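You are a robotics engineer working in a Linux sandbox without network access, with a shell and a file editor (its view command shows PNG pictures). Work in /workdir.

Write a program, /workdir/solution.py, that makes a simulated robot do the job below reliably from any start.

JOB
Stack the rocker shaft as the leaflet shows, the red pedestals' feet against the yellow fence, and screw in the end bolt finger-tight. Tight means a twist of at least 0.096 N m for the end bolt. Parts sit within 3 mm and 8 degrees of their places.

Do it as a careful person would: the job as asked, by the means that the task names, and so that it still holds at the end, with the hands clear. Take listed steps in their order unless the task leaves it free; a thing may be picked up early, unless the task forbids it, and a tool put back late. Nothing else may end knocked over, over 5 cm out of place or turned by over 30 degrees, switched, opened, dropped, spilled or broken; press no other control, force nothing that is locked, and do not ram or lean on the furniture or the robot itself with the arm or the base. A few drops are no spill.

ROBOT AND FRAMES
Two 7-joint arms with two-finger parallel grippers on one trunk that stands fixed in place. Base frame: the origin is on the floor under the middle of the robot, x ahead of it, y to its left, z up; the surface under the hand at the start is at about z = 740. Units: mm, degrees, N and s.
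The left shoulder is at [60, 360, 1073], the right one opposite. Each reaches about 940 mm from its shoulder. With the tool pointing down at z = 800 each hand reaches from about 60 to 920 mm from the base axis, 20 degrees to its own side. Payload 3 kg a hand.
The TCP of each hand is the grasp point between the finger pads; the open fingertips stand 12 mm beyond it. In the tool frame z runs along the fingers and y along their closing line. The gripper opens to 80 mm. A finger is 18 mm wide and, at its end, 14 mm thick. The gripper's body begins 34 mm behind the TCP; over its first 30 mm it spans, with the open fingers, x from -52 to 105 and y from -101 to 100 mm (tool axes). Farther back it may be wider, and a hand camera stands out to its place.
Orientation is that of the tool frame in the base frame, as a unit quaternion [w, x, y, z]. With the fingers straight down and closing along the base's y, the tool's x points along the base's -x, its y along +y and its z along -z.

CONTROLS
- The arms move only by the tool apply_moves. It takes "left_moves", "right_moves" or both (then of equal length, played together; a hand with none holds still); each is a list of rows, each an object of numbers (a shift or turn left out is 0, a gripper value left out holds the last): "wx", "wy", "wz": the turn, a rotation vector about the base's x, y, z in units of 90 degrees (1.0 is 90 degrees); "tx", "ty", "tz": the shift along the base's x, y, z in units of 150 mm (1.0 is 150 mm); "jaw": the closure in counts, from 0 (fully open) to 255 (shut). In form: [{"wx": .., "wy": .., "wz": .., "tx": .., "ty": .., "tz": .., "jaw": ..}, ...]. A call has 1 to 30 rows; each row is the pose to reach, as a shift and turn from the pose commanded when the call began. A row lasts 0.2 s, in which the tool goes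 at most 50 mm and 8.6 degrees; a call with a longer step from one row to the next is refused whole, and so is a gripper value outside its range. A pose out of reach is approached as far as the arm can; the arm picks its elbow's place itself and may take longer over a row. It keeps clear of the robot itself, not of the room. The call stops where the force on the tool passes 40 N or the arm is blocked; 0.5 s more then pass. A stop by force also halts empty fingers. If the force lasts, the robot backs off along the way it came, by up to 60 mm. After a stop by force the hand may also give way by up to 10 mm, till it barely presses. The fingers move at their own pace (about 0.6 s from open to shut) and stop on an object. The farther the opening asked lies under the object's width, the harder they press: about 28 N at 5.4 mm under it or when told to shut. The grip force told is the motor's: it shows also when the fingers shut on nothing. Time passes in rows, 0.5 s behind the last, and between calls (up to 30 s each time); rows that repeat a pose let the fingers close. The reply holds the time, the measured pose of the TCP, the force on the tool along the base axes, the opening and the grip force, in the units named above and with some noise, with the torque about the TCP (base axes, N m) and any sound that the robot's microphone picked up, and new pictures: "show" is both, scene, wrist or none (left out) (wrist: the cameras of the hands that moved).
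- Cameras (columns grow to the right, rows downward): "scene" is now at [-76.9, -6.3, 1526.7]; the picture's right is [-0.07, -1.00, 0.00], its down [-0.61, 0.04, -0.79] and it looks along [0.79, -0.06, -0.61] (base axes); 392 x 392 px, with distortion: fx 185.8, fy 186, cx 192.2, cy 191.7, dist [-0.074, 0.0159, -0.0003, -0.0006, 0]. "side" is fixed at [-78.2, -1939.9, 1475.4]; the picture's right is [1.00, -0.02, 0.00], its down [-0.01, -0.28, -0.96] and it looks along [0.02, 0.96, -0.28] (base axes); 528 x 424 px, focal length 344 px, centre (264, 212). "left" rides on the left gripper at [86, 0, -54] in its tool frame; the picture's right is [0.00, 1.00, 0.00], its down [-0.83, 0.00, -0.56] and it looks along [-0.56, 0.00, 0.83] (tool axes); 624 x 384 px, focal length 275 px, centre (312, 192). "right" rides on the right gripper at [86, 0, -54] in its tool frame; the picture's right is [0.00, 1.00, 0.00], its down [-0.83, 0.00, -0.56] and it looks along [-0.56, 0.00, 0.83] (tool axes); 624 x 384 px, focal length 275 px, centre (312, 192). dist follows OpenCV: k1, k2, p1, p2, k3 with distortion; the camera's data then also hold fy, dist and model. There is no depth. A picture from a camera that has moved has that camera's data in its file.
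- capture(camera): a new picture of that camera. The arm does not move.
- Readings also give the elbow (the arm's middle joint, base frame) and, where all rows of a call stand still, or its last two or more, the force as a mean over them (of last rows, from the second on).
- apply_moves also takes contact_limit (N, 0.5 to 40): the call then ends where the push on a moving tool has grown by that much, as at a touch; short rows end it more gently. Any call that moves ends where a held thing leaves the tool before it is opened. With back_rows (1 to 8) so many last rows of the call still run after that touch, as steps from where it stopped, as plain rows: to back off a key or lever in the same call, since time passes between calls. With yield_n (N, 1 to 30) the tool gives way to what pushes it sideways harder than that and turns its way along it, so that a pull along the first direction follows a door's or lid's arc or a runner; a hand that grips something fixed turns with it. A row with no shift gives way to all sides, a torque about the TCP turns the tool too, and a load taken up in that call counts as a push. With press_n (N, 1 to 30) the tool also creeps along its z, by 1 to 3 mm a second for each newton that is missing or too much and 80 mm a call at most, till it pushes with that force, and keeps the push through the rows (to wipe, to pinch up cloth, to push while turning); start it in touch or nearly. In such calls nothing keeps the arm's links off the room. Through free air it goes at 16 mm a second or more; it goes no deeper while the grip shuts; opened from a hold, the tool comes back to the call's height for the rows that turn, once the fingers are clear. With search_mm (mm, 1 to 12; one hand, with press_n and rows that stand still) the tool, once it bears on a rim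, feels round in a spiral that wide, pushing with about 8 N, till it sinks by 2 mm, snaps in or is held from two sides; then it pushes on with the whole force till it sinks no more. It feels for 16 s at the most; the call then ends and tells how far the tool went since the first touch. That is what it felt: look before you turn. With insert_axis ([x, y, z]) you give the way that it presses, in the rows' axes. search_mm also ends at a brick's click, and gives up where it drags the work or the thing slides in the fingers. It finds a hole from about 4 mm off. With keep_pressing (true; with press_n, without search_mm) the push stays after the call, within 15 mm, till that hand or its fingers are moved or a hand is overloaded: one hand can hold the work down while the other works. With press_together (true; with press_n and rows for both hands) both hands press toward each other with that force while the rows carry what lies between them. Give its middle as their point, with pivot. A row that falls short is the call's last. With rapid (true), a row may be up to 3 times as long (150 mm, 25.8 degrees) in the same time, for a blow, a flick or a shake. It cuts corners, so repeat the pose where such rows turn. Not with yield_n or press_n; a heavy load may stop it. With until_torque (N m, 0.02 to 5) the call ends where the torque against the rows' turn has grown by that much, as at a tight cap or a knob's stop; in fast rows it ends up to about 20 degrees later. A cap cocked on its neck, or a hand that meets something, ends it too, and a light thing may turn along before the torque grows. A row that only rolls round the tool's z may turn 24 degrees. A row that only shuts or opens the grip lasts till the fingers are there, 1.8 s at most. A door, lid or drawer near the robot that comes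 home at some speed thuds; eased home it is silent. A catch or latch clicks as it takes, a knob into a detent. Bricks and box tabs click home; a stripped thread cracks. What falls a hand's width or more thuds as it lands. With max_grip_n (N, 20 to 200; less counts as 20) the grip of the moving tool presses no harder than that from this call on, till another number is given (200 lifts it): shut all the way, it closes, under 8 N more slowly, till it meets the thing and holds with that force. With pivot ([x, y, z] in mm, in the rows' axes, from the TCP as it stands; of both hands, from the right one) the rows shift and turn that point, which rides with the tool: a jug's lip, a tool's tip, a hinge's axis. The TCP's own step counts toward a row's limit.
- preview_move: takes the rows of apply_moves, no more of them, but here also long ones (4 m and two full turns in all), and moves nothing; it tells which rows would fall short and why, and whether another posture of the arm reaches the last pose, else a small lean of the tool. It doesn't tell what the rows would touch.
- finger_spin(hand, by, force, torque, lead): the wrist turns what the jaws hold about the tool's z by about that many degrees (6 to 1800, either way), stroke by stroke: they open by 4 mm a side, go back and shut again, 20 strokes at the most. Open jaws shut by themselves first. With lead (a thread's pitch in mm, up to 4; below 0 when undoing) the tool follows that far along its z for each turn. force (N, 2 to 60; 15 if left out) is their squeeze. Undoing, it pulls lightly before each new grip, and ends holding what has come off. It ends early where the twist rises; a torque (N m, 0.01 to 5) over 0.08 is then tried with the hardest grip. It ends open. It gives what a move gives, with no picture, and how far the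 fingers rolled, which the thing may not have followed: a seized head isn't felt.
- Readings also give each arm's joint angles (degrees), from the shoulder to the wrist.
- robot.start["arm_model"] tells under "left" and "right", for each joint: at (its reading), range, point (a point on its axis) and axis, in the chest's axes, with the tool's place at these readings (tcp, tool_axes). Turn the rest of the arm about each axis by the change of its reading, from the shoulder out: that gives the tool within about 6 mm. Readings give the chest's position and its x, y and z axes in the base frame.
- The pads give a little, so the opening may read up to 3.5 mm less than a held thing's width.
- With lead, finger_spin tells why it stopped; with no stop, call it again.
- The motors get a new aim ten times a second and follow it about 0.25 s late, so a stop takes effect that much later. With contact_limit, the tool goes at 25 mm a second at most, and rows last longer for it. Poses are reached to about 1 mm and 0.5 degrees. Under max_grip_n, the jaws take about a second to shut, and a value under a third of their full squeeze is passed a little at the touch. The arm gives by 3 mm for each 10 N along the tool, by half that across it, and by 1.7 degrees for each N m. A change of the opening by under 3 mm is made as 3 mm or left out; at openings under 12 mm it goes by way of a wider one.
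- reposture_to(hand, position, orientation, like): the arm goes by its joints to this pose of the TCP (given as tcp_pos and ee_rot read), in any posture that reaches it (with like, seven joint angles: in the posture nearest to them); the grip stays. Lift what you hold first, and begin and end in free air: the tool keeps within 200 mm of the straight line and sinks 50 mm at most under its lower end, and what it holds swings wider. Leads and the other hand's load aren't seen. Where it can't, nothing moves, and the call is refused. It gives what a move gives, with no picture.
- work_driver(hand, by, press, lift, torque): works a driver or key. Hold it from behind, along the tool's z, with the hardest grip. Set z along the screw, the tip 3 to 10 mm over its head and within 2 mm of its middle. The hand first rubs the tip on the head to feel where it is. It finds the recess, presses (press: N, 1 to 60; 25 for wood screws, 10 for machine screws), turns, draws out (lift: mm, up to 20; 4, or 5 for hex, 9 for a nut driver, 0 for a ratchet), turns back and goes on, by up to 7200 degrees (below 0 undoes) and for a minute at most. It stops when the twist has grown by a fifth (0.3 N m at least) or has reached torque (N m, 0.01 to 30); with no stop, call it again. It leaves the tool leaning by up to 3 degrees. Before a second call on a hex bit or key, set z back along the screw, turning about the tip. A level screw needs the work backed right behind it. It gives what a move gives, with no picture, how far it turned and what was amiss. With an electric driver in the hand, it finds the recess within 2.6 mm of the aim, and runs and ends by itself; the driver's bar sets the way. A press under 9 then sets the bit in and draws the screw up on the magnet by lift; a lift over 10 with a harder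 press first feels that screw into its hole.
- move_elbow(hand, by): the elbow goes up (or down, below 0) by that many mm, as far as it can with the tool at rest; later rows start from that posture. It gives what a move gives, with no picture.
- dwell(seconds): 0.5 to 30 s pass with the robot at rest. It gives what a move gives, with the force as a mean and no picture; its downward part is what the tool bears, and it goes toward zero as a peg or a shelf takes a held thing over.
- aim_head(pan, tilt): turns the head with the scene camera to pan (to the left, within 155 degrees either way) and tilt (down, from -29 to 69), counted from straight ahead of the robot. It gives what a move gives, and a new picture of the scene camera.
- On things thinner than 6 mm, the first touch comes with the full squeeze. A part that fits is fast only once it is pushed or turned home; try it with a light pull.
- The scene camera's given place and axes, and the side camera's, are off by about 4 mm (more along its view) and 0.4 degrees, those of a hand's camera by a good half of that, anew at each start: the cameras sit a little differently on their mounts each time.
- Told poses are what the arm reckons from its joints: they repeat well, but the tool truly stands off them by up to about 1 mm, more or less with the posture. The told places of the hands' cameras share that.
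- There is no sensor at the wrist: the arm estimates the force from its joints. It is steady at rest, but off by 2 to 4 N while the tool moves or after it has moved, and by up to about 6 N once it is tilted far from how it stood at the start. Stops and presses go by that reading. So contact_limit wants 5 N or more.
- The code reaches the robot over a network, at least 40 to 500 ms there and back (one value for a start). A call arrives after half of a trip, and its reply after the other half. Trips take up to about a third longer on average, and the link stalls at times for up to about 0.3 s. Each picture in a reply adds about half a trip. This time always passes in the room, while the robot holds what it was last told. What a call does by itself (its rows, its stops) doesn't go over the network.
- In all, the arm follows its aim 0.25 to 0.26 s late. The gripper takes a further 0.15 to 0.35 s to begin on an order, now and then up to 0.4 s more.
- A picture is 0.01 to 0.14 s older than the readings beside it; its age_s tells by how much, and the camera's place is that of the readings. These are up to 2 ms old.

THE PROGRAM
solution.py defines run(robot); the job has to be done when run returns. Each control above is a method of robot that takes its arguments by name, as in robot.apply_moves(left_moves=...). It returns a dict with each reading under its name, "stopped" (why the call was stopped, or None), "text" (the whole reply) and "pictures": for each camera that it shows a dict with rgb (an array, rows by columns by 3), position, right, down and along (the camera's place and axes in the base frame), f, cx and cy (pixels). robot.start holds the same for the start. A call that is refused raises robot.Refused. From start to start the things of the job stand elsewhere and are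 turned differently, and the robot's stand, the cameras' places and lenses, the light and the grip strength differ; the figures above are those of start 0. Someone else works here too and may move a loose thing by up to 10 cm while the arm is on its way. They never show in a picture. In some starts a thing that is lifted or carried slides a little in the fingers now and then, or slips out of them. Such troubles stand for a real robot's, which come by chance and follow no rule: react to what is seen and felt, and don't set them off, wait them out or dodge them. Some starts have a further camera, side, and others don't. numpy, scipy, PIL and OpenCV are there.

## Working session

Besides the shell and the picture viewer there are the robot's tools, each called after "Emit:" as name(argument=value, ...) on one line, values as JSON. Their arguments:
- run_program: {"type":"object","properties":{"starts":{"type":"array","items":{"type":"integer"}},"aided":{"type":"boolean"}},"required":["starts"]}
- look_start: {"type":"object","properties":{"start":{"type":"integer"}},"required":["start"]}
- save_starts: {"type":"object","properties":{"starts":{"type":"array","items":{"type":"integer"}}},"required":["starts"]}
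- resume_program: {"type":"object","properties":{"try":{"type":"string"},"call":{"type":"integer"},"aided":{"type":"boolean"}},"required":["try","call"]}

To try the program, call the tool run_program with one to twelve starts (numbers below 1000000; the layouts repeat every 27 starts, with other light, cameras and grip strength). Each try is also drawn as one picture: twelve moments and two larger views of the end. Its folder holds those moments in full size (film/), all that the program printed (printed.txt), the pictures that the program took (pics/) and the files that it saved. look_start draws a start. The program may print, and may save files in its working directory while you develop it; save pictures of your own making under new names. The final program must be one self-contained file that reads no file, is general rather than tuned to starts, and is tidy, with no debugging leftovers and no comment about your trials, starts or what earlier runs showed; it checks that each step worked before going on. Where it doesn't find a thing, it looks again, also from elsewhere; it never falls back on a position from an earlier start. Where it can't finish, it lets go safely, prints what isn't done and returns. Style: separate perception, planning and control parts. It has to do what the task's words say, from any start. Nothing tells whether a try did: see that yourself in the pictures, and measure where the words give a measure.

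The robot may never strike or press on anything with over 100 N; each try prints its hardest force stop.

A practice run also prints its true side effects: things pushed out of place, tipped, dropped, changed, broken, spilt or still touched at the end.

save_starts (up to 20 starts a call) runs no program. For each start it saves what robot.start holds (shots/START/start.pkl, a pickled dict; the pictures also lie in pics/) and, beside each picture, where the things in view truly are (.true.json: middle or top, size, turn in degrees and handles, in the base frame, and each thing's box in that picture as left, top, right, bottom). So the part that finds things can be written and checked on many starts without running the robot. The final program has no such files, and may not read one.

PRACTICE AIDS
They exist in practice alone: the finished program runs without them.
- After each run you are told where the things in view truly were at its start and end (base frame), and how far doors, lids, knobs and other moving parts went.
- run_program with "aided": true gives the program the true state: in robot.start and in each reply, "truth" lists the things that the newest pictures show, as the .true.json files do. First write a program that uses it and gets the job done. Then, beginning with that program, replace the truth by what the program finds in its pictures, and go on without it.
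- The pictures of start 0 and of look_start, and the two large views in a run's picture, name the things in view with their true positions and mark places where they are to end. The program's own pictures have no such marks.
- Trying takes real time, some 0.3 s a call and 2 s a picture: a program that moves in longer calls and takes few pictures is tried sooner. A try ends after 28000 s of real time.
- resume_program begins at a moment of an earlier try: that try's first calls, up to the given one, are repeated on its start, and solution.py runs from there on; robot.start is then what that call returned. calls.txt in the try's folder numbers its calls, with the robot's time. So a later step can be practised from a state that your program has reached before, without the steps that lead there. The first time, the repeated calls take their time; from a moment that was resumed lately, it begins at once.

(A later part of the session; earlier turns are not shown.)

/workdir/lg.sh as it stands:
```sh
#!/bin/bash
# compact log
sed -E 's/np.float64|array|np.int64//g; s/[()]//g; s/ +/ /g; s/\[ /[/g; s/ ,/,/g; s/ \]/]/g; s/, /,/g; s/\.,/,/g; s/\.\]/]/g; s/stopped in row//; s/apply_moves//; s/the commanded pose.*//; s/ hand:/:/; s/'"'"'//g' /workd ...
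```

Emit:
run_program(starts=[1,6,12,21,24,4,3], aided=true)

```text
start 1: the program ran to its end; ended at 1665 s after 424 calls; force stops 0; side effects: shaft exhaust on the floor; picture: runs/030_start1/film.png
truly, at the start (base frame, mm): exhaust rocker middle [520.0, 139.0, 747.0], turned -175.0 degrees; rocker pedestal middle [715.0, -206.0, 749.0], turned -130.0 degrees; intake rocker middle [600.0, 65.0, 747.0], turned 70.0 degrees; spacer spring middle [668.0, -131.0, 750.0], turned -108.0 degrees; intake rocker middle [639.0, 178.0, 747.0], turned -50.0 degrees; rocker pedestal middle [712.0, -281.0, 749.0], turned 176.0 degrees; exhaust rocker middle [706.0, 81.0, 747.0], turned 150.0 degrees; copper ring middle [563.0, -68.0, 766.0], turned -78.0 degrees; oil feed banjo middle [688.0, -430.0, 745.0], turned 94.0 degrees; copper ring middle [571.0, -118.0, 766.0], turned -87.0 degrees; exhaust rocker middle [795.0, 63.0, 747.0], turned -65.0 degrees; rocker pedestal middle [857.0, -125.0, 749.0], turned -30.0 degrees; intake rocker middle [711.0, 211.0, 747.0], turned -92.0 degrees; spacer spring middle [794.0, -198.0, 750.0], turned 117.0 degrees; intake rocker middle [877.0, -33.0, 747.0], turned 60.0 degrees; rocker pedestal middle [793.0, -282.0, 749.0], turned -64.0 degrees
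truly, at the end (base frame, mm): exhaust rocker middle [221.0, -776.0, 7.0], turned -135.0 degrees; rocker pedestal middle [471.0, -111.0, 749.0], turned -134.0 degrees; intake rocker middle [557.0, 50.0, 747.0], turned 89.0 degrees; spacer spring middle [480.0, 0.0, 750.0], turned -84.0 degrees; intake rocker middle [617.0, 190.0, 747.0], turned -45.0 degrees; rocker pedestal middle [480.0, -203.0, 749.0], turned 180.0 degrees; exhaust rocker middle [402.0, 275.0, 747.0], turned 135.0 degrees; copper ring middle [375.0, -75.0, 742.0], turned -78.0 degrees; oil feed banjo middle [502.0, -375.0, 745.0], turned 90.0 degrees; copper ring middle [405.0, -270.0, 742.0], turned -92.0 degrees; exhaust rocker middle [512.0, 220.0, 747.0], turned -45.0 degrees; rocker pedestal middle [397.0, 21.0, 749.0], turned -45.0 degrees; intake rocker middle [418.0, 160.0, 747.0], turned -91.0 degrees; spacer spring middle [404.0, -165.0, 750.0], turned 128.0 degrees; intake rocker middle [877.0, -33.0, 747.0], turned 60.0 degrees; rocker pedestal middle [533.0, -300.0, 749.0], turned -91.0 degrees
Stopped because the black rocker doesn't get to its place. Not done: fit the black rocker, fit the red pedestal, fit the silver rocker, fit the blue spring, fit the silver rocker, fit the red pedestal, fit the black rocker, fit the copper ring, fit the brass banjo, fit the copper ring, fit the black rocker, fit the red pedestal, fit the silver rocker, fit the blue spring, fit the silver rocker, fit the red pedestal, fit the black rocker, fit the black washer, fit the end bolt.

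start 6: the program ran to its end; ended at 2244 s after 911 calls; force stops 0; side effects: none; picture: runs/030_start6/film.png
truly, at the start (base frame, mm): exhaust rocker middle [597.0, 220.0, 747.0], turned -159.0 degrees; rocker pedestal middle [665.0, -237.0, 749.0], turned 55.0 degrees; intake rocker middle [572.0, 42.0, 747.0], turned 156.0 degrees; spacer spring middle [826.0, -287.0, 750.0], turned 82.0 degrees; intake rocker middle [646.0, 124.0, 747.0], turned -100.0 degrees; rocker pedestal middle [679.0, -333.0, 749.0], turned -104.0 degrees; exhaust rocker middle [566.0, -121.0, 747.0], turned 66.0 degrees; copper ring middle [544.0, -236.0, 766.0], turned -87.0 degrees; oil feed banjo middle [860.0, -190.0, 745.0], turned -176.0 degrees; copper ring middle [543.0, -286.0, 766.0], turned -96.0 degrees; exhaust rocker middle [668.0, 1.0, 747.0], turned -82.0 degrees; rocker pedestal middle [800.0, -123.0, 749.0], turned 15.0 degrees; intake rocker middle [742.0, 168.0, 747.0], turned -112.0 degrees; spacer spring middle [705.0, -408.0, 750.0], turned -10.0 degrees; intake rocker middle [737.0, 51.0, 747.0], turned -58.0 degrees; rocker pedestal middle [773.0, -240.0, 749.0], turned 160.0 degrees
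truly, at the end (base frame, mm): exhaust rocker middle [709.0, -105.0, 913.0], turned -87.0 degrees; rocker pedestal middle [718.0, -100.0, 863.0], turned -91.0 degrees; intake rocker middle [708.0, -105.0, 813.0], turned -89.0 degrees; spacer spring middle [710.0, -100.0, 830.0], turned 145.0 degrees; intake rocker middle [708.0, -105.0, 945.0], turned -87.0 degrees; rocker pedestal middle [718.0, -100.0, 995.0], turned 91.0 degrees; exhaust rocker middle [709.0, -105.0, 781.0], turned -89.0 degrees; exhaust rocker middle [708.0, -105.0, 1011.0], turned -89.0 degrees; rocker pedestal middle [718.0, -100.0, 929.0], turned -89.0 degrees; intake rocker middle [708.0, -105.0, 979.0], turned -90.0 degrees; intake rocker middle [708.0, -105.0, 847.0], turned -89.0 degrees; rocker pedestal middle [718.0, -100.0, 797.0], turned -91.0 degrees; exhaust rocker middle [708.0, -105.0, 879.0], turned -87.0 degrees; end bolt middle [512.0, -133.0, 752.0], turned 127.0 degrees; peg board middle [539.0, -312.0, 754.0], turned -89.0 degrees
Stopped because the end bolt doesn't get to its place. Not done: fit the end bolt.

start 12: the program ran to its end; ended at 2311 s after 758 calls; force stops 0; side effects: none; picture: runs/030_start12/film.png
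truly, at the start (base frame, mm): exhaust rocker middle [514.0, 97.0, 747.0], turned 16.0 degrees; rocker pedestal middle [577.0, -148.0, 749.0], turned -112.0 degrees; intake rocker middle [544.0, -28.0, 747.0], turned 52.0 degrees; spacer spring middle [779.0, -83.0, 750.0], turned 170.0 degrees; intake rocker middle [524.0, 234.0, 747.0], turned -114.0 degrees; rocker pedestal middle [604.0, -226.0, 749.0], turned -90.0 degrees; exhaust rocker middle [632.0, 113.0, 747.0], turned -101.0 degrees; copper ring middle [455.0, -20.0, 766.0], turned -92.0 degrees; oil feed banjo middle [863.0, -21.0, 745.0], turned -8.0 degrees; exhaust rocker middle [723.0, 97.0, 747.0], turned 112.0 degrees; rocker pedestal middle [671.0, -225.0, 749.0], turned 73.0 degrees; intake rocker middle [676.0, 212.0, 747.0], turned 114.0 degrees; spacer spring middle [710.0, -391.0, 750.0], turned -29.0 degrees; intake rocker middle [759.0, 6.0, 747.0], turned -154.0 degrees; rocker pedestal middle [666.0, -298.0, 749.0], turned -168.0 degrees; exhaust rocker middle [777.0, 257.0, 747.0], turned -132.0 degrees
truly, at the end (base frame, mm): exhaust rocker middle [659.0, -5.0, 781.0], turned -88.0 degrees; rocker pedestal middle [668.0, 0.0, 797.0], turned -90.0 degrees; intake rocker middle [659.0, -5.0, 813.0], turned -89.0 degrees; intake rocker middle [659.0, -5.0, 847.0], turned -89.0 degrees; rocker pedestal middle [668.0, 0.0, 863.0], turned -90.0 degrees; exhaust rocker middle [658.0, -5.0, 1011.0], turned -89.0 degrees; exhaust rocker middle [658.0, -5.0, 879.0], turned -88.0 degrees; rocker pedestal middle [668.0, 0.0, 929.0], turned -92.0 degrees; intake rocker middle [659.0, -5.0, 945.0], turned -88.0 degrees; intake rocker middle [658.0, -5.0, 979.0], turned -90.0 degrees; rocker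 pedestal middle [668.0, 0.0, 995.0], turned -89.0 degrees; exhaust rocker middle [659.0, -5.0, 913.0], turned -87.0 degrees; thrust washer middle [660.0, 0.0, 1020.0], turned -121.0 degrees; end bolt middle [660.0, 0.0, 1024.0], turned 150.0 degrees
Done: the shaft is stacked and its end bolt is tight.

start 21: the program ran to its end; ended at 4028 s after 1034 calls; force stops 6, the hardest at 40 N; side effects: none; picture: runs/030_start21/film.png
truly, at the start (base frame, mm): exhaust rocker middle [614.0, 132.0, 747.0], turned 87.0 degrees; rocker pedestal middle [702.0, -201.0, 749.0], turned -27.0 degrees; intake rocker middle [530.0, -70.0, 747.0], turned -2.0 degrees; spacer spring middle [855.0, -81.0, 750.0], turned 34.0 degrees; intake rocker middle [680.0, 117.0, 747.0], turned -90.0 degrees; rocker pedestal middle [702.0, -344.0, 749.0], turned -113.0 degrees; exhaust rocker middle [654.0, -7.0, 747.0], turned -82.0 degrees; copper ring middle [521.0, -146.0, 766.0], turned -56.0 degrees; oil feed banjo middle [799.0, -487.0, 745.0], turned 84.0 degrees; copper ring middle [546.0, -189.0, 766.0], turned -65.0 degrees; exhaust rocker middle [774.0, 34.0, 747.0], turned -62.0 degrees; rocker pedestal middle [772.0, -252.0, 749.0], turned -93.0 degrees; intake rocker middle [740.0, 125.0, 747.0], turned -113.0 degrees; spacer spring middle [841.0, -298.0, 750.0], turned 84.0 degrees; intake rocker middle [795.0, -102.0, 747.0], turned 78.0 degrees; rocker pedestal middle [813.0, -350.0, 749.0], turned -71.0 degrees
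truly, at the end (base frame, mm): exhaust rocker middle [709.0, -105.0, 781.0], turned -89.0 degrees; rocker pedestal middle [702.0, -201.0, 749.0], turned -27.0 degrees; intake rocker middle [709.0, -105.0, 813.0], turned -89.0 degrees; spacer spring middle [855.0, -81.0, 750.0], turned 34.0 degrees; intake rocker middle [709.0, -105.0, 847.0], turned -89.0 degrees; rocker pedestal middle [718.0, -100.0, 863.0], turned -89.0 degrees; exhaust rocker middle [654.0, -7.0, 747.0], turned -82.0 degrees; exhaust rocker middle [708.0, -105.0, 879.0], turned -89.0 degrees; rocker pedestal middle [718.0, -100.0, 797.0], turned -89.0 degrees; intake rocker middle [740.0, 125.0, 747.0], turned -113.0 degrees; spacer spring middle [710.0, -100.0, 830.0], turned 58.0 degrees; intake rocker middle [794.0, 81.0, 747.0], turned 80.0 degrees; rocker pedestal middle [813.0, -350.0, 749.0], turned -71.0 degrees; exhaust rocker middle [818.0, 143.0, 747.0], turned 91.0 degrees; thrust washer middle [571.0, -233.0, 766.0], turned -54.0 degrees; end bolt middle [451.0, -224.0, 751.0], turned 30.0 degrees
Stopped because the brass banjo doesn't get to its place. Not done: fit the brass banjo, fit the copper ring, fit the black rocker, fit the red pedestal, fit the silver rocker, fit the blue spring, fit the silver rocker, fit the red pedestal, fit the black rocker, fit the black washer, fit the end bolt.

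start 24: the program ran to its end; ended at 268 s after 62 calls; force stops 0; side effects: none; picture: runs/030_start24/film.png
truly, at the start (base frame, mm): exhaust rocker middle [633.0, 186.0, 747.0], turned -3.0 degrees; rocker pedestal middle [751.0, -201.0, 749.0], turned 102.0 degrees; intake rocker middle [584.0, 41.0, 747.0], turned 16.0 degrees; spacer spring middle [852.0, -56.0, 750.0], turned 128.0 degrees; intake rocker middle [700.0, 162.0, 747.0], turned -92.0 degrees; rocker pedestal middle [746.0, -317.0, 749.0], turned -72.0 degrees; exhaust rocker middle [678.0, 47.0, 747.0], turned -73.0 degrees; copper ring middle [655.0, -175.0, 766.0], turned -86.0 degrees; oil feed banjo middle [632.0, -77.0, 745.0], turned 28.0 degrees; copper ring middle [655.0, -225.0, 766.0], turned -95.0 degrees; exhaust rocker middle [783.0, 61.0, 747.0], turned -59.0 degrees; rocker pedestal middle [838.0, -181.0, 749.0], turned -5.0 degrees; intake rocker middle [773.0, 216.0, 747.0], turned -106.0 degrees; spacer spring middle [553.0, -90.0, 750.0], turned 87.0 degrees; intake rocker middle [862.0, 83.0, 747.0], turned 99.0 degrees; rocker pedestal middle [863.0, -280.0, 749.0], turned -24.0 degrees
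truly, at the end (base frame, mm): exhaust rocker middle [633.0, 186.0, 747.0], turned -3.0 degrees; rocker pedestal middle [502.0, -165.0, 749.0], turned 90.0 degrees; intake rocker middle [584.0, 41.0, 747.0], turned 16.0 degrees; spacer spring middle [852.0, -56.0, 750.0], turned 128.0 degrees; intake rocker middle [700.0, 162.0, 747.0], turned -92.0 degrees; rocker pedestal middle [746.0, -317.0, 749.0], turned -72.0 degrees; exhaust rocker middle [678.0, 47.0, 747.0], turned -73.0 degrees; copper ring middle [655.0, -175.0, 766.0], turned -86.0 degrees; oil feed banjo middle [632.0, -77.0, 745.0], turned 28.0 degrees; copper ring middle [655.0, -225.0, 766.0], turned -95.0 degrees; exhaust rocker middle [783.0, 61.0, 747.0], turned -59.0 degrees; rocker pedestal middle [525.0, -247.0, 749.0], turned -1.0 degrees; intake rocker middle [773.0, 216.0, 747.0], turned -106.0 degrees; spacer spring middle [553.0, -90.0, 750.0], turned 87.0 degrees; intake rocker middle [862.0, 83.0, 747.0], turned 99.0 degrees; rocker pedestal middle [863.0, -280.0, 749.0], turned -24.0 degrees
Stopped because the hand doesn't get free. Not done: fit the black rocker, fit the red pedestal, fit the silver rocker, fit the blue spring, fit the silver rocker, fit the red pedestal, fit the black rocker, fit the copper ring, fit the brass banjo, fit the copper ring, fit the black rocker, fit the red pedestal, fit the silver rocker, fit the blue spring, fit the silver rocker, fit the red pedestal, fit the black rocker, fit the black washer, fit the end bolt.

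start 4: the program crashed; ended at 1913 s after 733 calls; force stops 0; side effects: none; picture: runs/030_start4/film.png
truly, at the start (base frame, mm): exhaust rocker middle [464.0, 289.0, 747.0], turned 114.0 degrees; rocker pedestal middle [624.0, -25.0, 749.0], turned -87.0 degrees; intake rocker middle [488.0, 191.0, 747.0], turned 147.0 degrees; spacer spring middle [730.0, -161.0, 750.0], turned 54.0 degrees; intake rocker middle [564.0, 264.0, 747.0], turned -99.0 degrees; rocker pedestal middle [642.0, -113.0, 749.0], turned -56.0 degrees; exhaust rocker middle [615.0, 230.0, 747.0], turned -89.0 degrees; oil feed banjo middle [564.0, -232.0, 745.0], turned -152.0 degrees; exhaust rocker middle [758.0, 111.0, 747.0], turned -80.0 degrees; rocker pedestal middle [772.0, -31.0, 749.0], turned 171.0 degrees; intake rocker middle [685.0, 273.0, 747.0], turned 139.0 degrees; spacer spring middle [589.0, 107.0, 750.0], turned -170.0 degrees; intake rocker middle [839.0, 137.0, 747.0], turned -78.0 degrees; rocker pedestal middle [659.0, -225.0, 749.0], turned 97.0 degrees; exhaust rocker middle [792.0, 226.0, 747.0], turned -84.0 degrees; end bolt middle [457.0, -131.0, 752.0], turned 20.0 degrees
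truly, at the end (base frame, mm): exhaust rocker middle [658.0, 95.0, 1011.0], turned -89.0 degrees; rocker pedestal middle [668.0, 100.0, 797.0], turned -91.0 degrees; intake rocker middle [658.0, 95.0, 813.0], turned -89.0 degrees; spacer spring middle [660.0, 100.0, 830.0], turned 122.0 degrees; intake rocker middle [658.0, 95.0, 847.0], turned -90.0 degrees; rocker pedestal middle [668.0, 100.0, 863.0], turned -92.0 degrees; exhaust rocker middle [658.0, 95.0, 913.0], turned -91.0 degrees; oil feed banjo middle [653.0, 100.0, 896.0], turned -90.0 degrees; exhaust rocker middle [658.0, 95.0, 879.0], turned -90.0 degrees; rocker pedestal middle [668.0, 100.0, 995.0], turned -90.0 degrees; intake rocker middle [658.0, 95.0, 945.0], turned -91.0 degrees; spacer spring middle [659.0, 100.0, 962.0], turned -103.0 degrees; intake rocker middle [658.0, 95.0, 979.0], turned -89.0 degrees; rocker pedestal middle [668.0, 99.0, 929.0], turned -92.0 degrees; exhaust rocker middle [659.0, 95.0, 781.0], turned -88.0 degrees; thrust washer middle [660.0, 100.0, 1020.0], turned -102.0 degrees
Traceback (most recent call last):
  File "solution.py", line 1698, in work
    self.act(self.to_do[0])
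    ~~~~~~~~^^^^^^^^^^^^^^^
  File "solution.py", line 1717, in act
    {"stack": self.stack, "carry": self.carry, "drag": self.drag}[action.purpose](action, pose)
    ~~~~~~~~~~~~~~~~~~~~~~~~~~~~~~~~~~~~~~~~~~~~~~~~~~~~~~~~~~~~~~~~~~~~~~~~~~~~~^^^^^^^^^^^^^^
  File "solution.py", line 1949, in stack
    self.go_home()
    ~~~~~~~~~~~~^^
  File "solution.py", line 1742, in go_home
    expect(arm.move(*way[:2], step=step, **caution(room)) and arm.move(*way[2:], step=step), "the way back is blocked")
    ~~~~~~^^^^^^^^^^^^^^^^^^^^^^^^^^^^^^^^^^^^^^^^^^^^^^^^^^^^^^^^^^^^^^^^^^^^^^^^^^^^^^^^^^^^^^^^^^^^^^^^^^^^^^^^^^^^^
  File "solution.py", line 1656, in expect
    raise Setback(trouble)
<run_path>.Setback: the way back is blocked

During handling of the above exception, another exception occurred:

Traceback (most recent call last):
  File "solution.py", line 2148, in run
    try: _run(Spy(robot))
         ~~~~^^^^^^^^^^^^
  File "solution.py", line 2073, in run
    job.work()
    ~~~~~~~~^^
  File "solution.py", line 1700, in work
    print(f"{self.to_do[0].name}: {trouble}")
             ~~~~~~~~~~^^^
IndexError: list index out of range

start 3: the program ran to its end; ended at 1508 s after 618 calls; force stops 0; side effects: none; picture: runs/030_start3/film.png
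truly, at the start (base frame, mm): exhaust rocker middle [571.0, 148.0, 747.0], turned 163.0 degrees; rocker pedestal middle [697.0, -135.0, 749.0], turned -109.0 degrees; intake rocker middle [620.0, 26.0, 747.0], turned -94.0 degrees; spacer spring middle [777.0, -337.0, 750.0], turned 62.0 degrees; intake rocker middle [645.0, 247.0, 747.0], turned -112.0 degrees; rocker pedestal middle [664.0, -233.0, 749.0], turned -75.0 degrees; exhaust rocker middle [661.0, 121.0, 747.0], turned -76.0 degrees; copper ring middle [467.0, -17.0, 766.0], turned -69.0 degrees; oil feed banjo middle [635.0, -319.0, 745.0], turned 42.0 degrees; copper ring middle [481.0, -65.0, 766.0], turned -78.0 degrees; exhaust rocker middle [750.0, 129.0, 747.0], turned -88.0 degrees; rocker pedestal middle [803.0, -119.0, 749.0], turned 25.0 degrees; intake rocker middle [756.0, 238.0, 747.0], turned -81.0 degrees; spacer spring middle [599.0, -63.0, 750.0], turned -169.0 degrees; intake rocker middle [812.0, -38.0, 747.0], turned -174.0 degrees; rocker pedestal middle [812.0, -248.0, 749.0], turned -74.0 degrees
truly, at the end (base frame, mm): exhaust rocker middle [708.0, -5.0, 781.0], turned -88.0 degrees; rocker pedestal middle [718.0, 0.0, 797.0], turned -91.0 degrees; intake rocker middle [708.0, -5.0, 979.0], turned -90.0 degrees; intake rocker middle [708.0, -5.0, 813.0], turned -89.0 degrees; rocker pedestal middle [718.0, 0.0, 929.0], turned -90.0 degrees; exhaust rocker middle [708.0, -5.0, 913.0], turned -90.0 degrees; exhaust rocker middle [708.0, -5.0, 879.0], turned -88.0 degrees; rocker pedestal middle [718.0, 0.0, 863.0], turned -90.0 degrees; intake rocker middle [709.0, -5.0, 945.0], turned -88.0 degrees; intake rocker middle [708.0, -5.0, 847.0], turned -89.0 degrees; rocker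 pedestal middle [718.0, 0.0, 995.0], turned -90.0 degrees; exhaust rocker middle [708.0, -5.0, 1011.0], turned -90.0 degrees; end bolt middle [710.0, 0.0, 1024.0], turned -91.0 degrees
Done: the shaft is stacked and its end bolt is tight.
```

```bash
cd /workdir; ./lg.sh 030_start1 | grep -E "PRINT|ACTION|SURVEY|cpu" | cut -c1-190 | head -70
```

```text
[15 54] SURVEY#1 True 20 [760.2 -50.3 740] 0.1 {left: [760.4,-50.3,1022.6],right: [760,-50.2,1021.6]} [end bolt,[591,-317.5,740],0.0]
[15 54] ACTION 0 black rocker carry,right,red pedestal,[711.6,-290.4,758,85.5,0,0],room 30,open 51,[480,-180,740],0.0 38s
[34 126] ACTION 0 black rocker carry,right,red pedestal,[722.2,-212.2,758,139.5,0,0],room 30,open 51,[465,-90,740],0.0 39s
[52 192] ACTION 0 black rocker carry,right,red pedestal,[792.8,-282,755.5,114,0,0],room 30,open 56,[495,-285,740],0.0 62s
[70 261] ACTION 0 black rocker carry,right,blue spring,[794,-198,755,120,0,0],room 30,open 34,[390,-165,740],0.0 63s
[88 328] ACTION 0 black rocker drag,right,red pedestal,[809.9,-176.9,769,121.1,-0,0],room 25,open 80,[772,-283,740],0.0 62s
[99 388] ACTION 0 black rocker carry,right,copper ring,[571.9,-117.8,772,120,0,0],room 30,open 36,[405,-270,740],0.0 1330s
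[117 455] ACTION 0 black rocker carry,right,copper ring,[563.6,-68.8,772,120,0,0],room 30,open 36,[375,-75,740],0.0 1552s
[132 518] ACTION 0 black rocker carry,right,blue spring,[668.5,-131.5,755,120,0,0],room 7,open 34,[480,0,740],0.0 1634s
[150 585] ACTION 0 black rocker carry,left,black rocker,[794.5,67.5,753.5,-81,0,0],room 30,open 38,[510,225,740],0.0 1119s
[170 663] ACTION 0 black rocker carry,left,silver rocker,[713.5,214.5,753.5,-105,0,0],room 30,open 38,[420,165,740],0.0 855s
[188 732] ACTION 0 black rocker carry,left,silver rocker,[644.3,181.5,753.5,-138,0,0],room 30,open 80,[615,195,740],0.0 1060s
[203 794] ACTION 0 black rocker carry,left,silver rocker,[597,60,753.5,-124.5,0,0],room 30,open 38,[555,45,740],0.0 1286s
[218 857] ACTION 0 black rocker carry,left,black rocker,[843,228.5,753.5,-102,0,0],room 30,open 38,[570,300,740],0.0 1105s
[233 922] ACTION 0 black rocker carry,left,black rocker,[703.7,76.5,753.5,-120,0,0],room 30,open 80,[405,270,740],0.0 895s
[251 994] ACTION 0 black rocker carry,right,black rocker,[520.3,132.1,753.5,94.5,0,0],room 30,open 80,[330,-225,740],0.0 996s
[274 1076] ACTION 0 black rocker carry,right,brass banjo,[680,-431,753.5,141.5,0,0],room 30,open 40,[495,-375,740],0.0 1176s
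[292 1143] ACTION 0 black rocker carry,right,end bolt,[591,-317.5,766,120,0,0],room 30,open 32,[600,-315,740],0.0 1000s
[307 1206] ACTION 0 black rocker carry,right,red pedestal,[480.5,-197.7,758,90.7,0,0],room 30,open 51,[480,-195,740],0.0 766s
[322 1271] ACTION 0 black rocker carry,right,red pedestal,[473.3,-107.1,758,134.7,0,0],room 30,open 51,[465,-105,740],0.0 904s
[340 1335] ACTION 0 black rocker carry,right,red pedestal,[503.3,-284.4,755.5,90.5,0,0],room 30,open 56,[525,-300,740],0.0 990s
[355 1399] ACTION 0 black rocker carry,right,blue spring,[389.5,-165.1,755,122.1,0,0],room 30,open 34,[405,-165,740],0.0 1184s
[373 1466] ACTION 0 black rocker carry,right,red pedestal,[777.3,-274.5,755.5,150.1,0,0],room 30,open 56,[390,15,740],0.0 1117s
[388 1530] ACTION 0 black rocker carry,right,copper ring,[405,-270.4,753.2,120,0,0],room 30,open 36,[405,-270,740],0.0 976s
[406 1597] ACTION 0 black rocker carry,right,copper ring,[376.1,-75,753.2,120,0,0],room 30,open 36,[375,-75,740],0.0 869s
[424 1665] PRINT Stopped because the black rocker doesnt get to its place. Not done: fit the black rocker,fit the red pedestal,fit the silver rocker,fit the blue spring,fit the silver rocker
[424 1665] cpu 21126.137813 rss 337
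```

```bash
cd /workdir && ./lg.sh 030_start24 | cut -c1-200 | tail -32; ./lg.sh 030_start4 | cut -c1-200 | tail -45 | head -20
```

```text
[15 57] SURVEY#1 True 20 [760. -50.2 740] 0.0 {left: [759.9,-50,1021.3],right: [760,-50.4,1021.9]} [end bolt,[699,-375,740],0.0]
[15 57] ACTION 0 black rocker carry,right,red pedestal,[750.7,-200.8,755.5,102,0,0],room 30,open 56,[510,-165,740],0.0 39s
[21 99] table#2 red pedestal 1 s0.83 [759.8,-199.9,740],-168,0.0 moved [0.8 -0.9 0] err [0.5,-0.6,0],0.1,0
[22 102] table#3 red pedestal 2 s0.83 [759.6,-199.5,740],-167,0.0 moved [-0.2 0.4 0] err [0.2,-0.2,0],0.5,0
[29 120] stop  5 [502. -164.9 755.5] [0. 0. 1.6] 42.7  8 right: the force on the tool changed by as much as was asked; the commanded 
[32 124] table#4 red pedestal 1 s0.84 [510.8,-165.5,740],-180,0.0 moved [0.8 -0.5 0] err [0.3,-0.5,0],-0.2,0
[34 131] ACTION 0 black rocker carry,right,red pedestal,[836.3,-181.9,755.4,175.5,-12,0],room 4,open 56,[525,-255,740],0.0 31s
[36 173] table#5 red pedestal 1 s0.82 [837.5,-189.5,740],86,0.0 moved [0.5 1. 0] err [0.2,-0.1,0],0.8,0
[37 176] table#6 red pedestal 2 s0.83 [837.8,-188.8,740],86,0.0 moved [0.3 0.7 0] err [0.5,0.7,0],0.6,0
[47 198] table#7 red pedestal 1 s0.83 [525.4,-255.7,740],90,0.0 moved [0.4 -0.7 0] err [0.5,-0.2,0],1.4,0
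[52 211] ACTION 0 black rocker drag,right,blue spring,[869.9,-23.1,807.9,134,19.4,-45],room -3,open 80,[802,-205,740],0.0 30s
[54 251] stop  10 [870.7 -24.9 958.1] [0.4 -0.6 0] 79.8  3 right: the force on the tool changed by as much as was asked; the commanded 
[54 251] PRINT black rocker: the hand touched something
[55 253] stop  10 [870.3 -25.2 958.5] [1.7 0.5 0] 79.8  1 right: the force on the tool changed by as much as was asked; the commanded 
[55 253] PRINT on the way back: the way back is blocked
[56 255] stop  10 [869.9 -25.8 959.6] [0.6 -3. 0.5] 79.8  1 right: the force on the tool changed by as much as was asked; the commanded 
[56 255] PRINT on the way back: the way back is blocked
[57 257] stop  10 [869.5 -25.7 960.1] [3.2 -1.8 1.1] 79.8  1 right: the force on the tool changed by as much as was asked; the commanded 
[57 257] PRINT on the way back: the way back is blocked
[58 259] stop  10 [869. -26.4 960.7] [4. -0.6 0.9] 79.8  1 right: the force on the tool changed by as much as was asked; the commanded 
[58 259] PRINT on the way back: the way back is blocked
[59 262] stop  10 [867.4 -30.4 965.3] [0.8 0. 0.4] 79.8  1 right: the force on the tool changed by as much as was asked; the commanded 
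[59 262] PRINT on the way back: the way back is blocked
[60 264] stop  10 [866.2 -34.8 969.1] [1. -3.2 0] 79.8  1 right: the force on the tool changed by as much as was asked; the commanded 
[60 264] PRINT on the way back: the way back is blocked
[61 266] stop  10 [865.9 -36.3 969.8] [1.9 -2.7 0.4] 79.8  1 right: the force on the tool changed by as much as was asked; the commanded 
[61 266] PRINT on the way back: the way back is blocked
[62 268] stop  10 [865.6 -36.2 969.9] [-1. -1.6 -1.2] 79.8  1 right: the force on the tool changed by as much as was asked; the commanded 
[62 268] PRINT on the way back: the way back is blocked
[62 268] PRINT Stopped because the hand doesnt get free. Not done: fit the black rocker,fit the red pedestal,fit the silver rocker,fit the blue spring,fit the silver rocker,fit the red pedestal,fit th
[62 268] cpu 136.097533 rss 337
[679 1629] PRINT end bolt: the end bolt needs another approach
[684 1638] ACTION 18 end bolt carry,right,end bolt,[457.5,-133.3,757.1,111,22.4,0],room 30,open 37,[510,-157.4,741.6],44 0s
[691 1653] table#131 end bolt 1 s0.45 [453.7,-121.2,755.2],-70,109 moved [0.8 0.3 0] err [-3.3,9.8,18.2],179.6,109
[692 1658] table#132 end bolt 2 s0.45 [453.7,-121.3,755.2],-70,109 moved [-0. -0.1 -0] err [-3.3,9.7,18.2],179.5,109
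[702 1681] table#133 end bolt 1 s0.52 [510.3,-156.9,741.5],-99,44 moved [0.3 0.5 -0.1] err [1.3,7.1,9.5],170.1,48
[707 1691] ACTION 18 end bolt stack,right,end bolt,[507.5,-174.7,760.2,-98.9,-44,0],room 30,open 32,None 0s
[710 1704] table#134 end bolt 1 s0.41 [510.3,-156.5,741.5],-99,44 moved [-0. 0.4 0] err [1.3,7.5,9.5],170.1,48
[711 1708] table#135 end bolt 2 s0.42 [509.9,-156.3,741.5],-97,44 moved [-0.4 0.3 -0] err [0.9,7.7,9.5],172.0,48
[717 1728] hand#136 s0.18 end bolt [0,-0.1,-0.8],5.4,-0.6 w 16.2 true tilt None
[721 1738] stop  6 [655.9 100.1 1049.7] [0.3 -1.9 1.6] 16.2  10 right: the force on the tool changed by as much as was asked; the commanded
[724 1742] stop  6 [660.2 99.7 1047.4] [-0.3 -2. 1.3] 16.2  11 right: the force on the tool changed by as much as was asked; the commanded
[727 1748] stop  6 [660.2 99.6 1047] [-1.8 -2.7 0.2] 16.2  7 right: the force on the tool changed by as much as was asked; the commanded 
[730 1894] stop finger_spin None [660.4 99.6 1040.8] [-0.4 -2.3 0.3] 26.6 the twist at the wrist rose to the torque asked for
[731 1906] stop finger_spin None [660.8 99.4 1040.9] [-0.9 -2.9 0.3] 26.6 the twist at the wrist rose to the torque asked for
[733 1913] Traceback most recent call last:
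 File "solution.py",line 1698,in work
 self.actself.to_do[0]
 ~~~~~~~~^^^^^^^^^^^^^^^
 File "solution.py",line 1717,in act
 {"stack": self.stack,"carry": self.carry,"drag": self.drag}[action.purpose]action,pose
```

```bash
cd /workdir && ./lg.sh 030_start21 | grep -E "PRINT|ACTION|SURVEY|cpu|stop  None" | cut -c1-170 | head -90; for s in 3 4 6 12 21; do grep cpu runs/030_start$s/log.txt; done
```

```text
[15 57] SURVEY#1 True 20 [709.7 -100. 740] 0.1 {left: [710.1,-99.9,1020.7],right: [709.4,-100,1021.5]} [end bolt,[581.5,-290,754],0.0]
[15 57] ACTION 0 black rocker drag,left,silver rocker,[805.5,-71.1,768.5,89.9,-39.4,-12.4],room 10,open 0,[791.5,-71,740],0.0 78s
[32 141] ACTION 0 black rocker carry,left,black rocker,[772,39.5,753.5,-78,0,0],room 28,open 38,[510,165,740],0.0 44s
[47 211] ACTION 0 black rocker drag,left,silver rocker,[832.4,-56.8,789.1,-127,-0,30.7],room 14,open 80,[791.4,76.8,740],0.0 32s
[58 274] ACTION 0 black rocker stack,right,black rocker,[608.3,131.7,753.5,-3,0,0],room 30,open 80,None 37s
[87 382] ACTION 1 red pedestal stack,right,red pedestal,[780.5,-251.9,758,177,0,0],room 29,open 51,None 1s
[113 444] ACTION 2 silver rocker stack,left,silver rocker,[530.1,-65.8,755.1,-91.5,-15,0],room 30,open 80,None 1s
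[130 489] stop  None [694.3 -92.1 1003.7] [-19.7 20.1 -0.6] 39.2  9 left: the held thing left the tool; 
[158 554] ACTION 3 blue spring stack,right,blue spring,[839.2,-297.3,755.1,195,-15,0],room 30,open 34,None 2s
[186 622] ACTION 4 silver rocker stack,left,silver rocker,[682.2,116.9,755.1,-181.5,-15,0],room 30,open 80,None 1s
[220 703] ACTION 5 red pedestal stack,right,red pedestal,[710.1,-347.4,758,157.5,0,0],room 30,open 51,None 0s
[248 772] ACTION 6 black rocker stack,right,black rocker,[517.3,163.9,753.5,224.8,0,0],room 30,open 80,None 0s
[259 796] stop  None [517. 163.9 920.6] [0.9 -0.1 0.2] 0.0  5 right: the held thing left the tool; 
[259 796] PRINT black rocker: it slipped out of the fingers
[275 839] SURVEY#51 True 14 [709.7 -100. 740] 0.1 {left: [710.1,-99.9,1020.7],right: [709.4,-100,1021.5]} [end bolt,[581,-290.5,754],0.0]
[275 839] ACTION 6 black rocker stack,right,black rocker,[483.3,123.6,753.5,135,0,0],room 30,open 80,None 0s
[306 921] ACTION 7 copper ring stack,right,copper ring,[522,-146,772,120,0,0],room 30,open 36,None 1s
[328 973] PRINT copper ring: it isnt seen on its seat
[344 1016] SURVEY#63 True 13 [709.7 -100. 740] 0.1 {left: [710.1,-99.9,1020.7],right: [709.4,-100,1021.5]} [end bolt,[581,-290,754],0.0]
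[344 1016] ACTION 7 copper ring stack,right,copper ring,[521,-146,767.2,120,0,0],room 30,open 36,None 1s
[356 1059] PRINT copper ring: the fingers didnt close on it
[372 1106] SURVEY#66 True 13 [709.7 -100. 740] 0.1 {left: [710.1,-99.9,1020.7],right: [709.4,-100,1021.5]} [end bolt,[581,-290,754],0.0]
[372 1106] ACTION 7 copper ring stack,right,copper ring,[547.5,-188.3,772,120,0,0],room 30,open 36,None 1s
[396 1179] PRINT copper ring: it isnt seen on its seat
[412 1222] SURVEY#72 False 12 [709.7 -100. 740] 0.1 {left: [710.1,-99.9,1020.7],right: [709.4,-100,1021.5]} [end bolt,[581,-290,754],0.0]
[419 1258] SURVEY#73 False 12 [709.7 -100. 740] 0.1 {left: [710.1,-99.9,1020.7],right: [709.4,-100,1021.5]} [end bolt,[581,-290,754],0.0]
[419 1258] ACTION 8 brass banjo stack,right,brass banjo,[791,-486,753.5,-6,0,0],room 30,open 40,None 0s
[432 1306] PRINT brass banjo: it has slid in the fingers
[445 1334] ACTION 8 brass banjo stack,right,brass banjo,[434,-195.2,753.5,190.3,0,0],room 30,open 40,None 0s
[464 1378] PRINT brass banjo: it isnt seen on its seat
[477 1416] SURVEY#83 False 11 [709.7 -100. 740] 0.1 {left: [710.1,-99.9,1020.7],right: [709.4,-100,1021.5]} []
[484 1463] SURVEY#84 True 12 [709.7 -100. 740] 0.1 {left: [710.1,-99.9,1020.7],right: [709.4,-100,1021.5]} [end bolt,[580.5,-290.5,754],0.0]
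[484 1463] ACTION 8 brass banjo carry,right,brass banjo,[570,-197.5,767.5,125,0,0],room 30,open 40,[450,-225,740],0.0 1s
[490 1490] PRINT brass banjo: the brass banjo isnt where it was
[503 1531] SURVEY#86 False 11 [709.7 -100. 740] 0.1 {left: [710.1,-99.9,1020.7],right: [709.4,-100,1021.5]} []
[510 1583] SURVEY#87 False 11 [709.7 -100. 740] 0.1 {left: [710.1,-99.9,1020.7],right: [709.4,-100,1021.5]} [end bolt,[580.5,-290,754],0.0]
[510 1583] ACTION 8 brass banjo stack,right,brass banjo,[522,-146.5,767.5,168,0,0],room 30,open 40,None 0s
[516 1608] PRINT brass banjo: the brass banjo isnt where it was
[529 1650] SURVEY#89 False 11 [709.7 -100. 740] 0.1 {left: [710.1,-99.9,1020.7],right: [709.4,-100,1021.5]} []
[530 1685] stop  None [442. 393.8 1057.5] [-0.1 2.5 -1.8] 79.8  15 left: the arm was blocked forearm on something outside; the commanded pos
[536 1704] SURVEY#90 True 12 [709.7 -100. 740] 0.1 {left: [710.1,-99.9,1020.7],right: [709.4,-100,1021.5]} [end bolt,[581,-290,754],0.0]
[536 1704] ACTION 8 brass banjo carry,left,brass banjo,[531.5,-126.5,767.5,-94,0,0],room 30,open 40,[510,165,740],0.0 1s
[543 1746] PRINT brass banjo: the brass banjo isnt where it was
[556 1791] SURVEY#92 False 11 [709.7 -100. 740] 0.1 {left: [710.1,-99.9,1020.7],right: [709.4,-100,1021.5]} []
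[563 1844] SURVEY#93 False 11 [709.7 -100. 740] 0.1 {left: [710.1,-99.9,1020.7],right: [709.4,-100,1021.5]} []
[563 1844] ACTION 8 brass banjo carry,right,brass banjo,[594.5,-275.5,767.5,68.5,0,0],room 30,open 40,[435,-195,740],0.0 1s
[570 1893] PRINT brass banjo: the brass banjo isnt where it was
[586 1940] SURVEY#95 False 11 [709.7 -100. 740] 0.1 {left: [710.1,-99.9,1020.7],right: [709.4,-100,1021.5]} [end bolt,[581,-290,754],0.0]
[593 1984] SURVEY#96 False 10 [709.7 -100. 740] 0.1 {left: [710.1,-99.9,1020.7],right: [709.4,-100,1021.5]} [end bolt,[580.5,-290,754],0.0]
[593 1984] ACTION 8 brass banjo None 0s
[593 1984] PRINT brass banjo: no way to get at it
[609 2049] SURVEY#97 False 11 [709.7 -100. 740] 0.1 {left: [710.1,-99.9,1020.7],right: [709.4,-100,1021.5]} [end bolt,[581,-290,754],0.0]
[616 2093] SURVEY#98 True 12 [709.7 -100. 740] 0.1 {left: [710.1,-99.9,1020.7],right: [709.4,-100,1021.5]} [end bolt,[580.5,-290.5,754],0.0]
[616 2093] ACTION 8 brass banjo None 5s
[616 2093] PRINT brass banjo: no way to get at it
[632 2166] SURVEY#99 False 11 [709.7 -100. 740] 0.1 {left: [710.1,-99.9,1020.7],right: [709.4,-100,1021.5]} [end bolt,[580.5,-290,754],0.0]
[633 2187] stop  None [441.5 397. 1057.8] [-0.2 0.3 -2.7] 80.1  15 left: the arm was blocked; 
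[639 2208] SURVEY#100 False 10 [709.7 -100. 740] 0.1 {left: [710.1,-99.9,1020.7],right: [709.4,-100,1021.5]} [end bolt,[580.5,-290,754],0.0]
[639 2208] ACTION 8 brass banjo None 0s
[639 2208] PRINT brass banjo: no way to get at it
[655 2274] SURVEY#101 False 11 [709.7 -100. 740] 0.1 {left: [710.1,-99.9,1020.7],right: [709.4,-100,1021.5]} [end bolt,[581.5,-289.5,754],0.0]
[656 2298] stop  None [465.7 356.6 1060.7] [-2.5 -0.3 -3.7] 80.1  13 left: the arm was blocked upper arm on something outside; the commanded p
[662 2318] SURVEY#102 True 12 [709.7 -100. 740] 0.1 {left: [710.1,-99.9,1020.7],right: [709.4,-100,1021.5]} [end bolt,[580,-290,754],0.0]
[662 2318] ACTION 8 brass banjo None 5s
[662 2318] PRINT brass banjo: no way to get at it
[678 2387] SURVEY#103 False 11 [709.7 -100. 740] 0.1 {left: [710.1,-99.9,1020.7],right: [709.4,-100,1021.5]} [end bolt,[581.5,-290,754],0.0]
[679 2410] stop  None [465.6 356.2 1060.8] [-0.9 0.9 -3.4] 79.5  13 left: the arm was blocked upper arm on something outside; the commanded p
[685 2429] SURVEY#104 True 12 [709.7 -100. 740] 0.1 {left: [710.1,-99.9,1020.7],right: [709.4,-100,1021.5]} [end bolt,[580,-290,754],0.0]
[685 2429] ACTION 8 brass banjo None 5s
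[685 2429] PRINT brass banjo: no way to get at it
[701 2501] SURVEY#105 False 11 [709.7 -100. 740] 0.1 {left: [710.1,-99.9,1020.7],right: [709.4,-100,1021.5]} [end bolt,[581.5,-289.5,754],0.0]
[702 2525] stop  None [456.8 360.3 1055.7] [-1.1 0.6 -3.2] 80.1  13 left: the force on the tool passed its limit at 40 N the readings are from
[708 2544] SURVEY#106 False 11 [709.7 -100. 740] 0.1 {left: [710.1,-99.9,1020.7],right: [709.4,-100,1021.5]} [end bolt,[580.5,-290.5,754],0.0]
[708 2544] ACTION 8 brass banjo None 0s
[708 2544] PRINT brass banjo: no way to get at it
[724 2609] SURVEY#107 False 11 [709.7 -100. 740] 0.1 {left: [710.1,-99.9,1020.7],right: [709.4,-100,1021.5]} [end bolt,[581,-289.5,754],0.0]
[725 2633] stop  None [465.2 356.2 1061.2] [-2.7 1.9 -2.6] 80.1  13 left: the arm was blocked upper arm on something outside; the commanded p
[731 2653] SURVEY#108 True 12 [709.7 -100. 740] 0.1 {left: [710.1,-99.9,1020.7],right: [709.4,-100,1021.5]} [end bolt,[580.5,-290,754],0.0]
[731 2653] ACTION 8 brass banjo None 1038s
[731 2653] PRINT brass banjo: no way to get at it
[747 2725] SURVEY#109 False 11 [709.7 -100. 740] 0.1 {left: [710.1,-99.9,1020.7],right: [709.4,-100,1021.5]} [end bolt,[581,-290,754],0.0]
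[748 2748] stop  None [456.6 361.4 1056.1] [-1.1 1.5 -2.4] 80.1  13 left: the force on the tool passed its limit at 40 N the readings are from
[754 2767] SURVEY#110 False 11 [709.7 -100. 740] 0.1 {left: [710.1,-99.9,1020.7],right: [709.4,-100,1021.5]} [end bolt,[580,-290.5,754],0.0]
[754 2767] ACTION 8 brass banjo None 0s
[754 2767] PRINT brass banjo: no way to get at it
[770 2833] SURVEY#111 False 11 [709.7 -100. 740] 0.1 {left: [710.1,-99.9,1020.7],right: [709.4,-100,1021.5]} [end bolt,[581,-290,754],0.0]
[771 2857] stop  None [465.1 353.9 1061.7] [-1.6 0.8 -3.5] 79.5  13 left: the arm was blocked upper arm on something outside; the commanded p
[777 2877] SURVEY#112 False 11 [709.7 -100. 740] 0.1 {left: [710.1,-99.9,1020.7],right: [709.4,-100,1021.5]} [end bolt,[580,-290,754],0.0]
[777 2877] ACTION 8 brass banjo None 0s
[777 2877] PRINT brass banjo: no way to get at it
[618 1508] cpu 199.672566 rss 348
[911 2244] cpu 465.409001 rss 354
[758 2311] cpu 410.670542 rss 354
[1034 4028] cpu 2570.229654 rss 386
```

```bash
cd /workdir && ./lg.sh 030_start6 | grep -E "PRINT|SURVEY|ACTION 1[5-8]|ACTION.*carry" | cut -c1-170 | head -60; tail -4 runs/030_start4/calls.txt | cut -c1-400
```

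```text
[15 51] SURVEY#1 True 20 [709.6 -100.9 740] 0.1 {left: [709.4,-100.8,1020.7],right: [709.8,-100.9,1021.6]} [end bolt,[549,-460,762],180]
[15 51] ACTION 0 black rocker carry,right,red pedestal,[771,-240.4,755.5,159,0,0],room 26,open 56,[450,-165,740],0.0 49s
[37 120] ACTION 0 black rocker carry,right,blue spring,[825,-286.5,755,135,0,0],room 30,open 34,[480,-75,740],0.0 46s
[294 734] ACTION 8 brass banjo carry,right,red pedestal,[795.2,-260,755.5,104.1,0,0],room 26,open 51,[510,-135,740],0.0 30s
[324 859] PRINT brass banjo: the fingertip didnt land on it
[341 904] SURVEY#61 True 12 [709.6 -100.9 740] 0.1 {left: [709.4,-100.8,1020.7],right: [709.8,-100.9,1021.6]} [end bolt,[545.2,-470.1,741.5],44]
[567 1368] ACTION 15 red pedestal stack,right,red pedestal,[687.5,-337.2,758,166.5,0,0],room 30,open 51,None 0s
[580 1395] PRINT red pedestal: it slipped out of the fingers
[593 1428] SURVEY#111 True 5 [709.6 -100.9 740] 0.1 {left: [709.4,-100.8,1020.7],right: [709.8,-100.9,1021.6]} [end bolt,[549,-460.5,762],180]
[593 1428] ACTION 15 red pedestal stack,right,red pedestal,[460.9,-161.8,758,195,0,0],room 30,open 51,None 0s
[618 1489] ACTION 16 black rocker carry,left,black rocker,[667,5,753.5,-97.5,0,0],room 27,open 38,[510,165,740],0.0 2s
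[630 1518] PRINT black rocker: it slipped out of the fingers
[643 1555] SURVEY#119 True 4 [709.6 -100.9 740] 0.1 {left: [709.4,-100.8,1020.7],right: [709.8,-100.9,1021.6]} [end bolt,[553.2,-450.5,755.2],109]
[643 1555] ACTION 16 black rocker carry,left,black rocker,[666.5,3,753.5,-96,0,0],room 25,open 38,[510,165,740],0.0 2s
[666 1621] ACTION 16 black rocker stack,right,black rocker,[513.9,159.6,753.5,179.9,0,0],room 30,open 80,None 0s
[691 1667] ACTION 17 black washer stack,right,black washer,[538.9,-336.5,775,120,0,0],room 30,open 40,None 1s
[714 1708] ACTION 18 end bolt carry,right,end bolt,[548.3,-462.1,757.1,67.5,22.4,0],room 30,open 37,[504.6,-129.6,741.6],44 2s
[719 1720] PRINT end bolt: the end bolt needs another approach
[724 1732] ACTION 18 end bolt carry,right,end bolt,[548.6,-462.4,756.4,67.5,26,0],room 30,open 37,[517.4,-127.6,755.2],109 0s
[745 1781] ACTION 18 end bolt carry,right,end bolt,[509.6,-134,757.1,42.2,22.4,0],room 30,open 37,[515.4,-140.4,741.6],44 1s
[750 1793] PRINT end bolt: the end bolt needs another approach
[755 1807] ACTION 18 end bolt stack,right,end bolt,[514.8,-131.3,760.2,39.2,-44,0],room 17,open 32,None 0s
[760 1817] PRINT end bolt: the end bolt needs another approach
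[765 1829] ACTION 18 end bolt carry,right,end bolt,[509.6,-133.8,757.1,36.9,22.4,0],room 30,open 37,[515.4,-140.4,741.6],44 1s
[770 1842] PRINT end bolt: the end bolt needs another approach
[775 1855] ACTION 18 end bolt carry,right,end bolt,[507.7,-135.5,755.4,43.1,3.5,0],room 30,open 37,[510,-135,740],0.0 1s
[777 1863] PRINT end bolt: the end bolt needs another approach
[779 1872] ACTION 18 end bolt carry,right,end bolt,[510.4,-134.2,757.1,44.7,22.4,0],room 30,open 37,[515.4,-140.4,741.6],44 2s
[781 1882] PRINT end bolt: the end bolt needs another approach
[783 1891] ACTION 18 end bolt carry,right,end bolt,[507.7,-135.6,755.4,51.2,3.5,0],room 30,open 37,[510,-135,740],0.0 1s
[785 1898] PRINT end bolt: the end bolt needs another approach
[790 1911] ACTION 18 end bolt carry,right,end bolt,[510.1,-134.3,757.1,44.1,22.4,0],room 30,open 37,[515.4,-140.4,741.6],44 2s
[792 1920] PRINT end bolt: the end bolt needs another approach
[797 1932] ACTION 18 end bolt carry,right,end bolt,[507.4,-135.7,755.4,49.2,3.5,0],room 30,open 37,[510,-135,740],0.0 1s
[802 1942] PRINT end bolt: the end bolt needs another approach
[807 1954] ACTION 18 end bolt carry,right,end bolt,[510.2,-134.2,757.1,44.3,22.4,0],room 30,open 37,[515.4,-140.4,741.6],44 1s
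[812 1967] PRINT end bolt: the end bolt needs another approach
[814 1977] ACTION 18 end bolt carry,right,end bolt,[507.6,-135.1,755.4,50.5,3.5,0],room 30,open 37,[510,-135,740],0.0 1s
[816 1984] PRINT end bolt: the end bolt needs another approach
[821 1997] ACTION 18 end bolt carry,right,end bolt,[510.6,-134.5,757.1,44.7,22.4,0],room 30,open 37,[515.4,-140.4,741.6],44 2s
[826 2010] PRINT end bolt: the end bolt needs another approach
[831 2023] ACTION 18 end bolt stack,right,end bolt,[514.8,-131.9,760.2,38.6,-44,0],room 15,open 32,None 0s
[836 2032] PRINT end bolt: the end bolt needs another approach
[841 2045] ACTION 18 end bolt carry,right,end bolt,[509,-133.9,757.1,39.1,22.4,0],room 30,open 37,[515.4,-140.4,741.6],44 2s
[843 2054] PRINT end bolt: the end bolt needs another approach
[845 2064] ACTION 18 end bolt carry,right,end bolt,[507.7,-135.9,755.4,45,3.5,0],room 30,open 37,[510,-135,740],0.0 1s
[847 2071] PRINT end bolt: the end bolt needs another approach
[849 2080] ACTION 18 end bolt carry,right,end bolt,[510.6,-134.4,757.1,43.9,22.4,0],room 30,open 37,[515.4,-140.4,741.6],44 2s
[851 2089] PRINT end bolt: the end bolt needs another approach
[853 2098] ACTION 18 end bolt stack,right,end bolt,[514.6,-131.3,760.2,40,-44,0],room 20,open 32,None 0s
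[855 2105] PRINT end bolt: the end bolt needs another approach
[860 2117] ACTION 18 end bolt carry,right,end bolt,[511.8,-136,757.1,56.2,22.4,0],room 30,open 37,[504.6,-129.6,741.6],44 2s
[865 2128] PRINT end bolt: the end bolt needs another approach
[870 2140] ACTION 18 end bolt carry,right,end bolt,[508.3,-136.4,755.1,50.5,3.5,0],room 30,open 37,[510,-135,740],0.0 1s
[875 2150] PRINT end bolt: the end bolt needs another approach
[880 2162] ACTION 18 end bolt carry,right,end bolt,[510.1,-134.4,757.1,44.6,22.4,0],room 30,open 37,[515.4,-140.4,741.6],44 1s
[885 2174] PRINT end bolt: the end bolt needs another approach
[890 2186] ACTION 18 end bolt stack,right,end bolt,[513.3,-129.5,759.9,45.7,-44,0],room 25,open 32,None 0s
[895 2196] PRINT end bolt: the end bolt needs another approach
[900 2207] ACTION 18 end bolt carry,right,end bolt,[508.7,-134.3,757.1,43.5,22.4,0],room 30,open 37,[515.4,-140.4,741.6],44 2s
730 1894.1 s finger_spin
731 1905.9 s finger_spin
732 1907.3 s apply_moves
733 1913.0 s apply_moves
```

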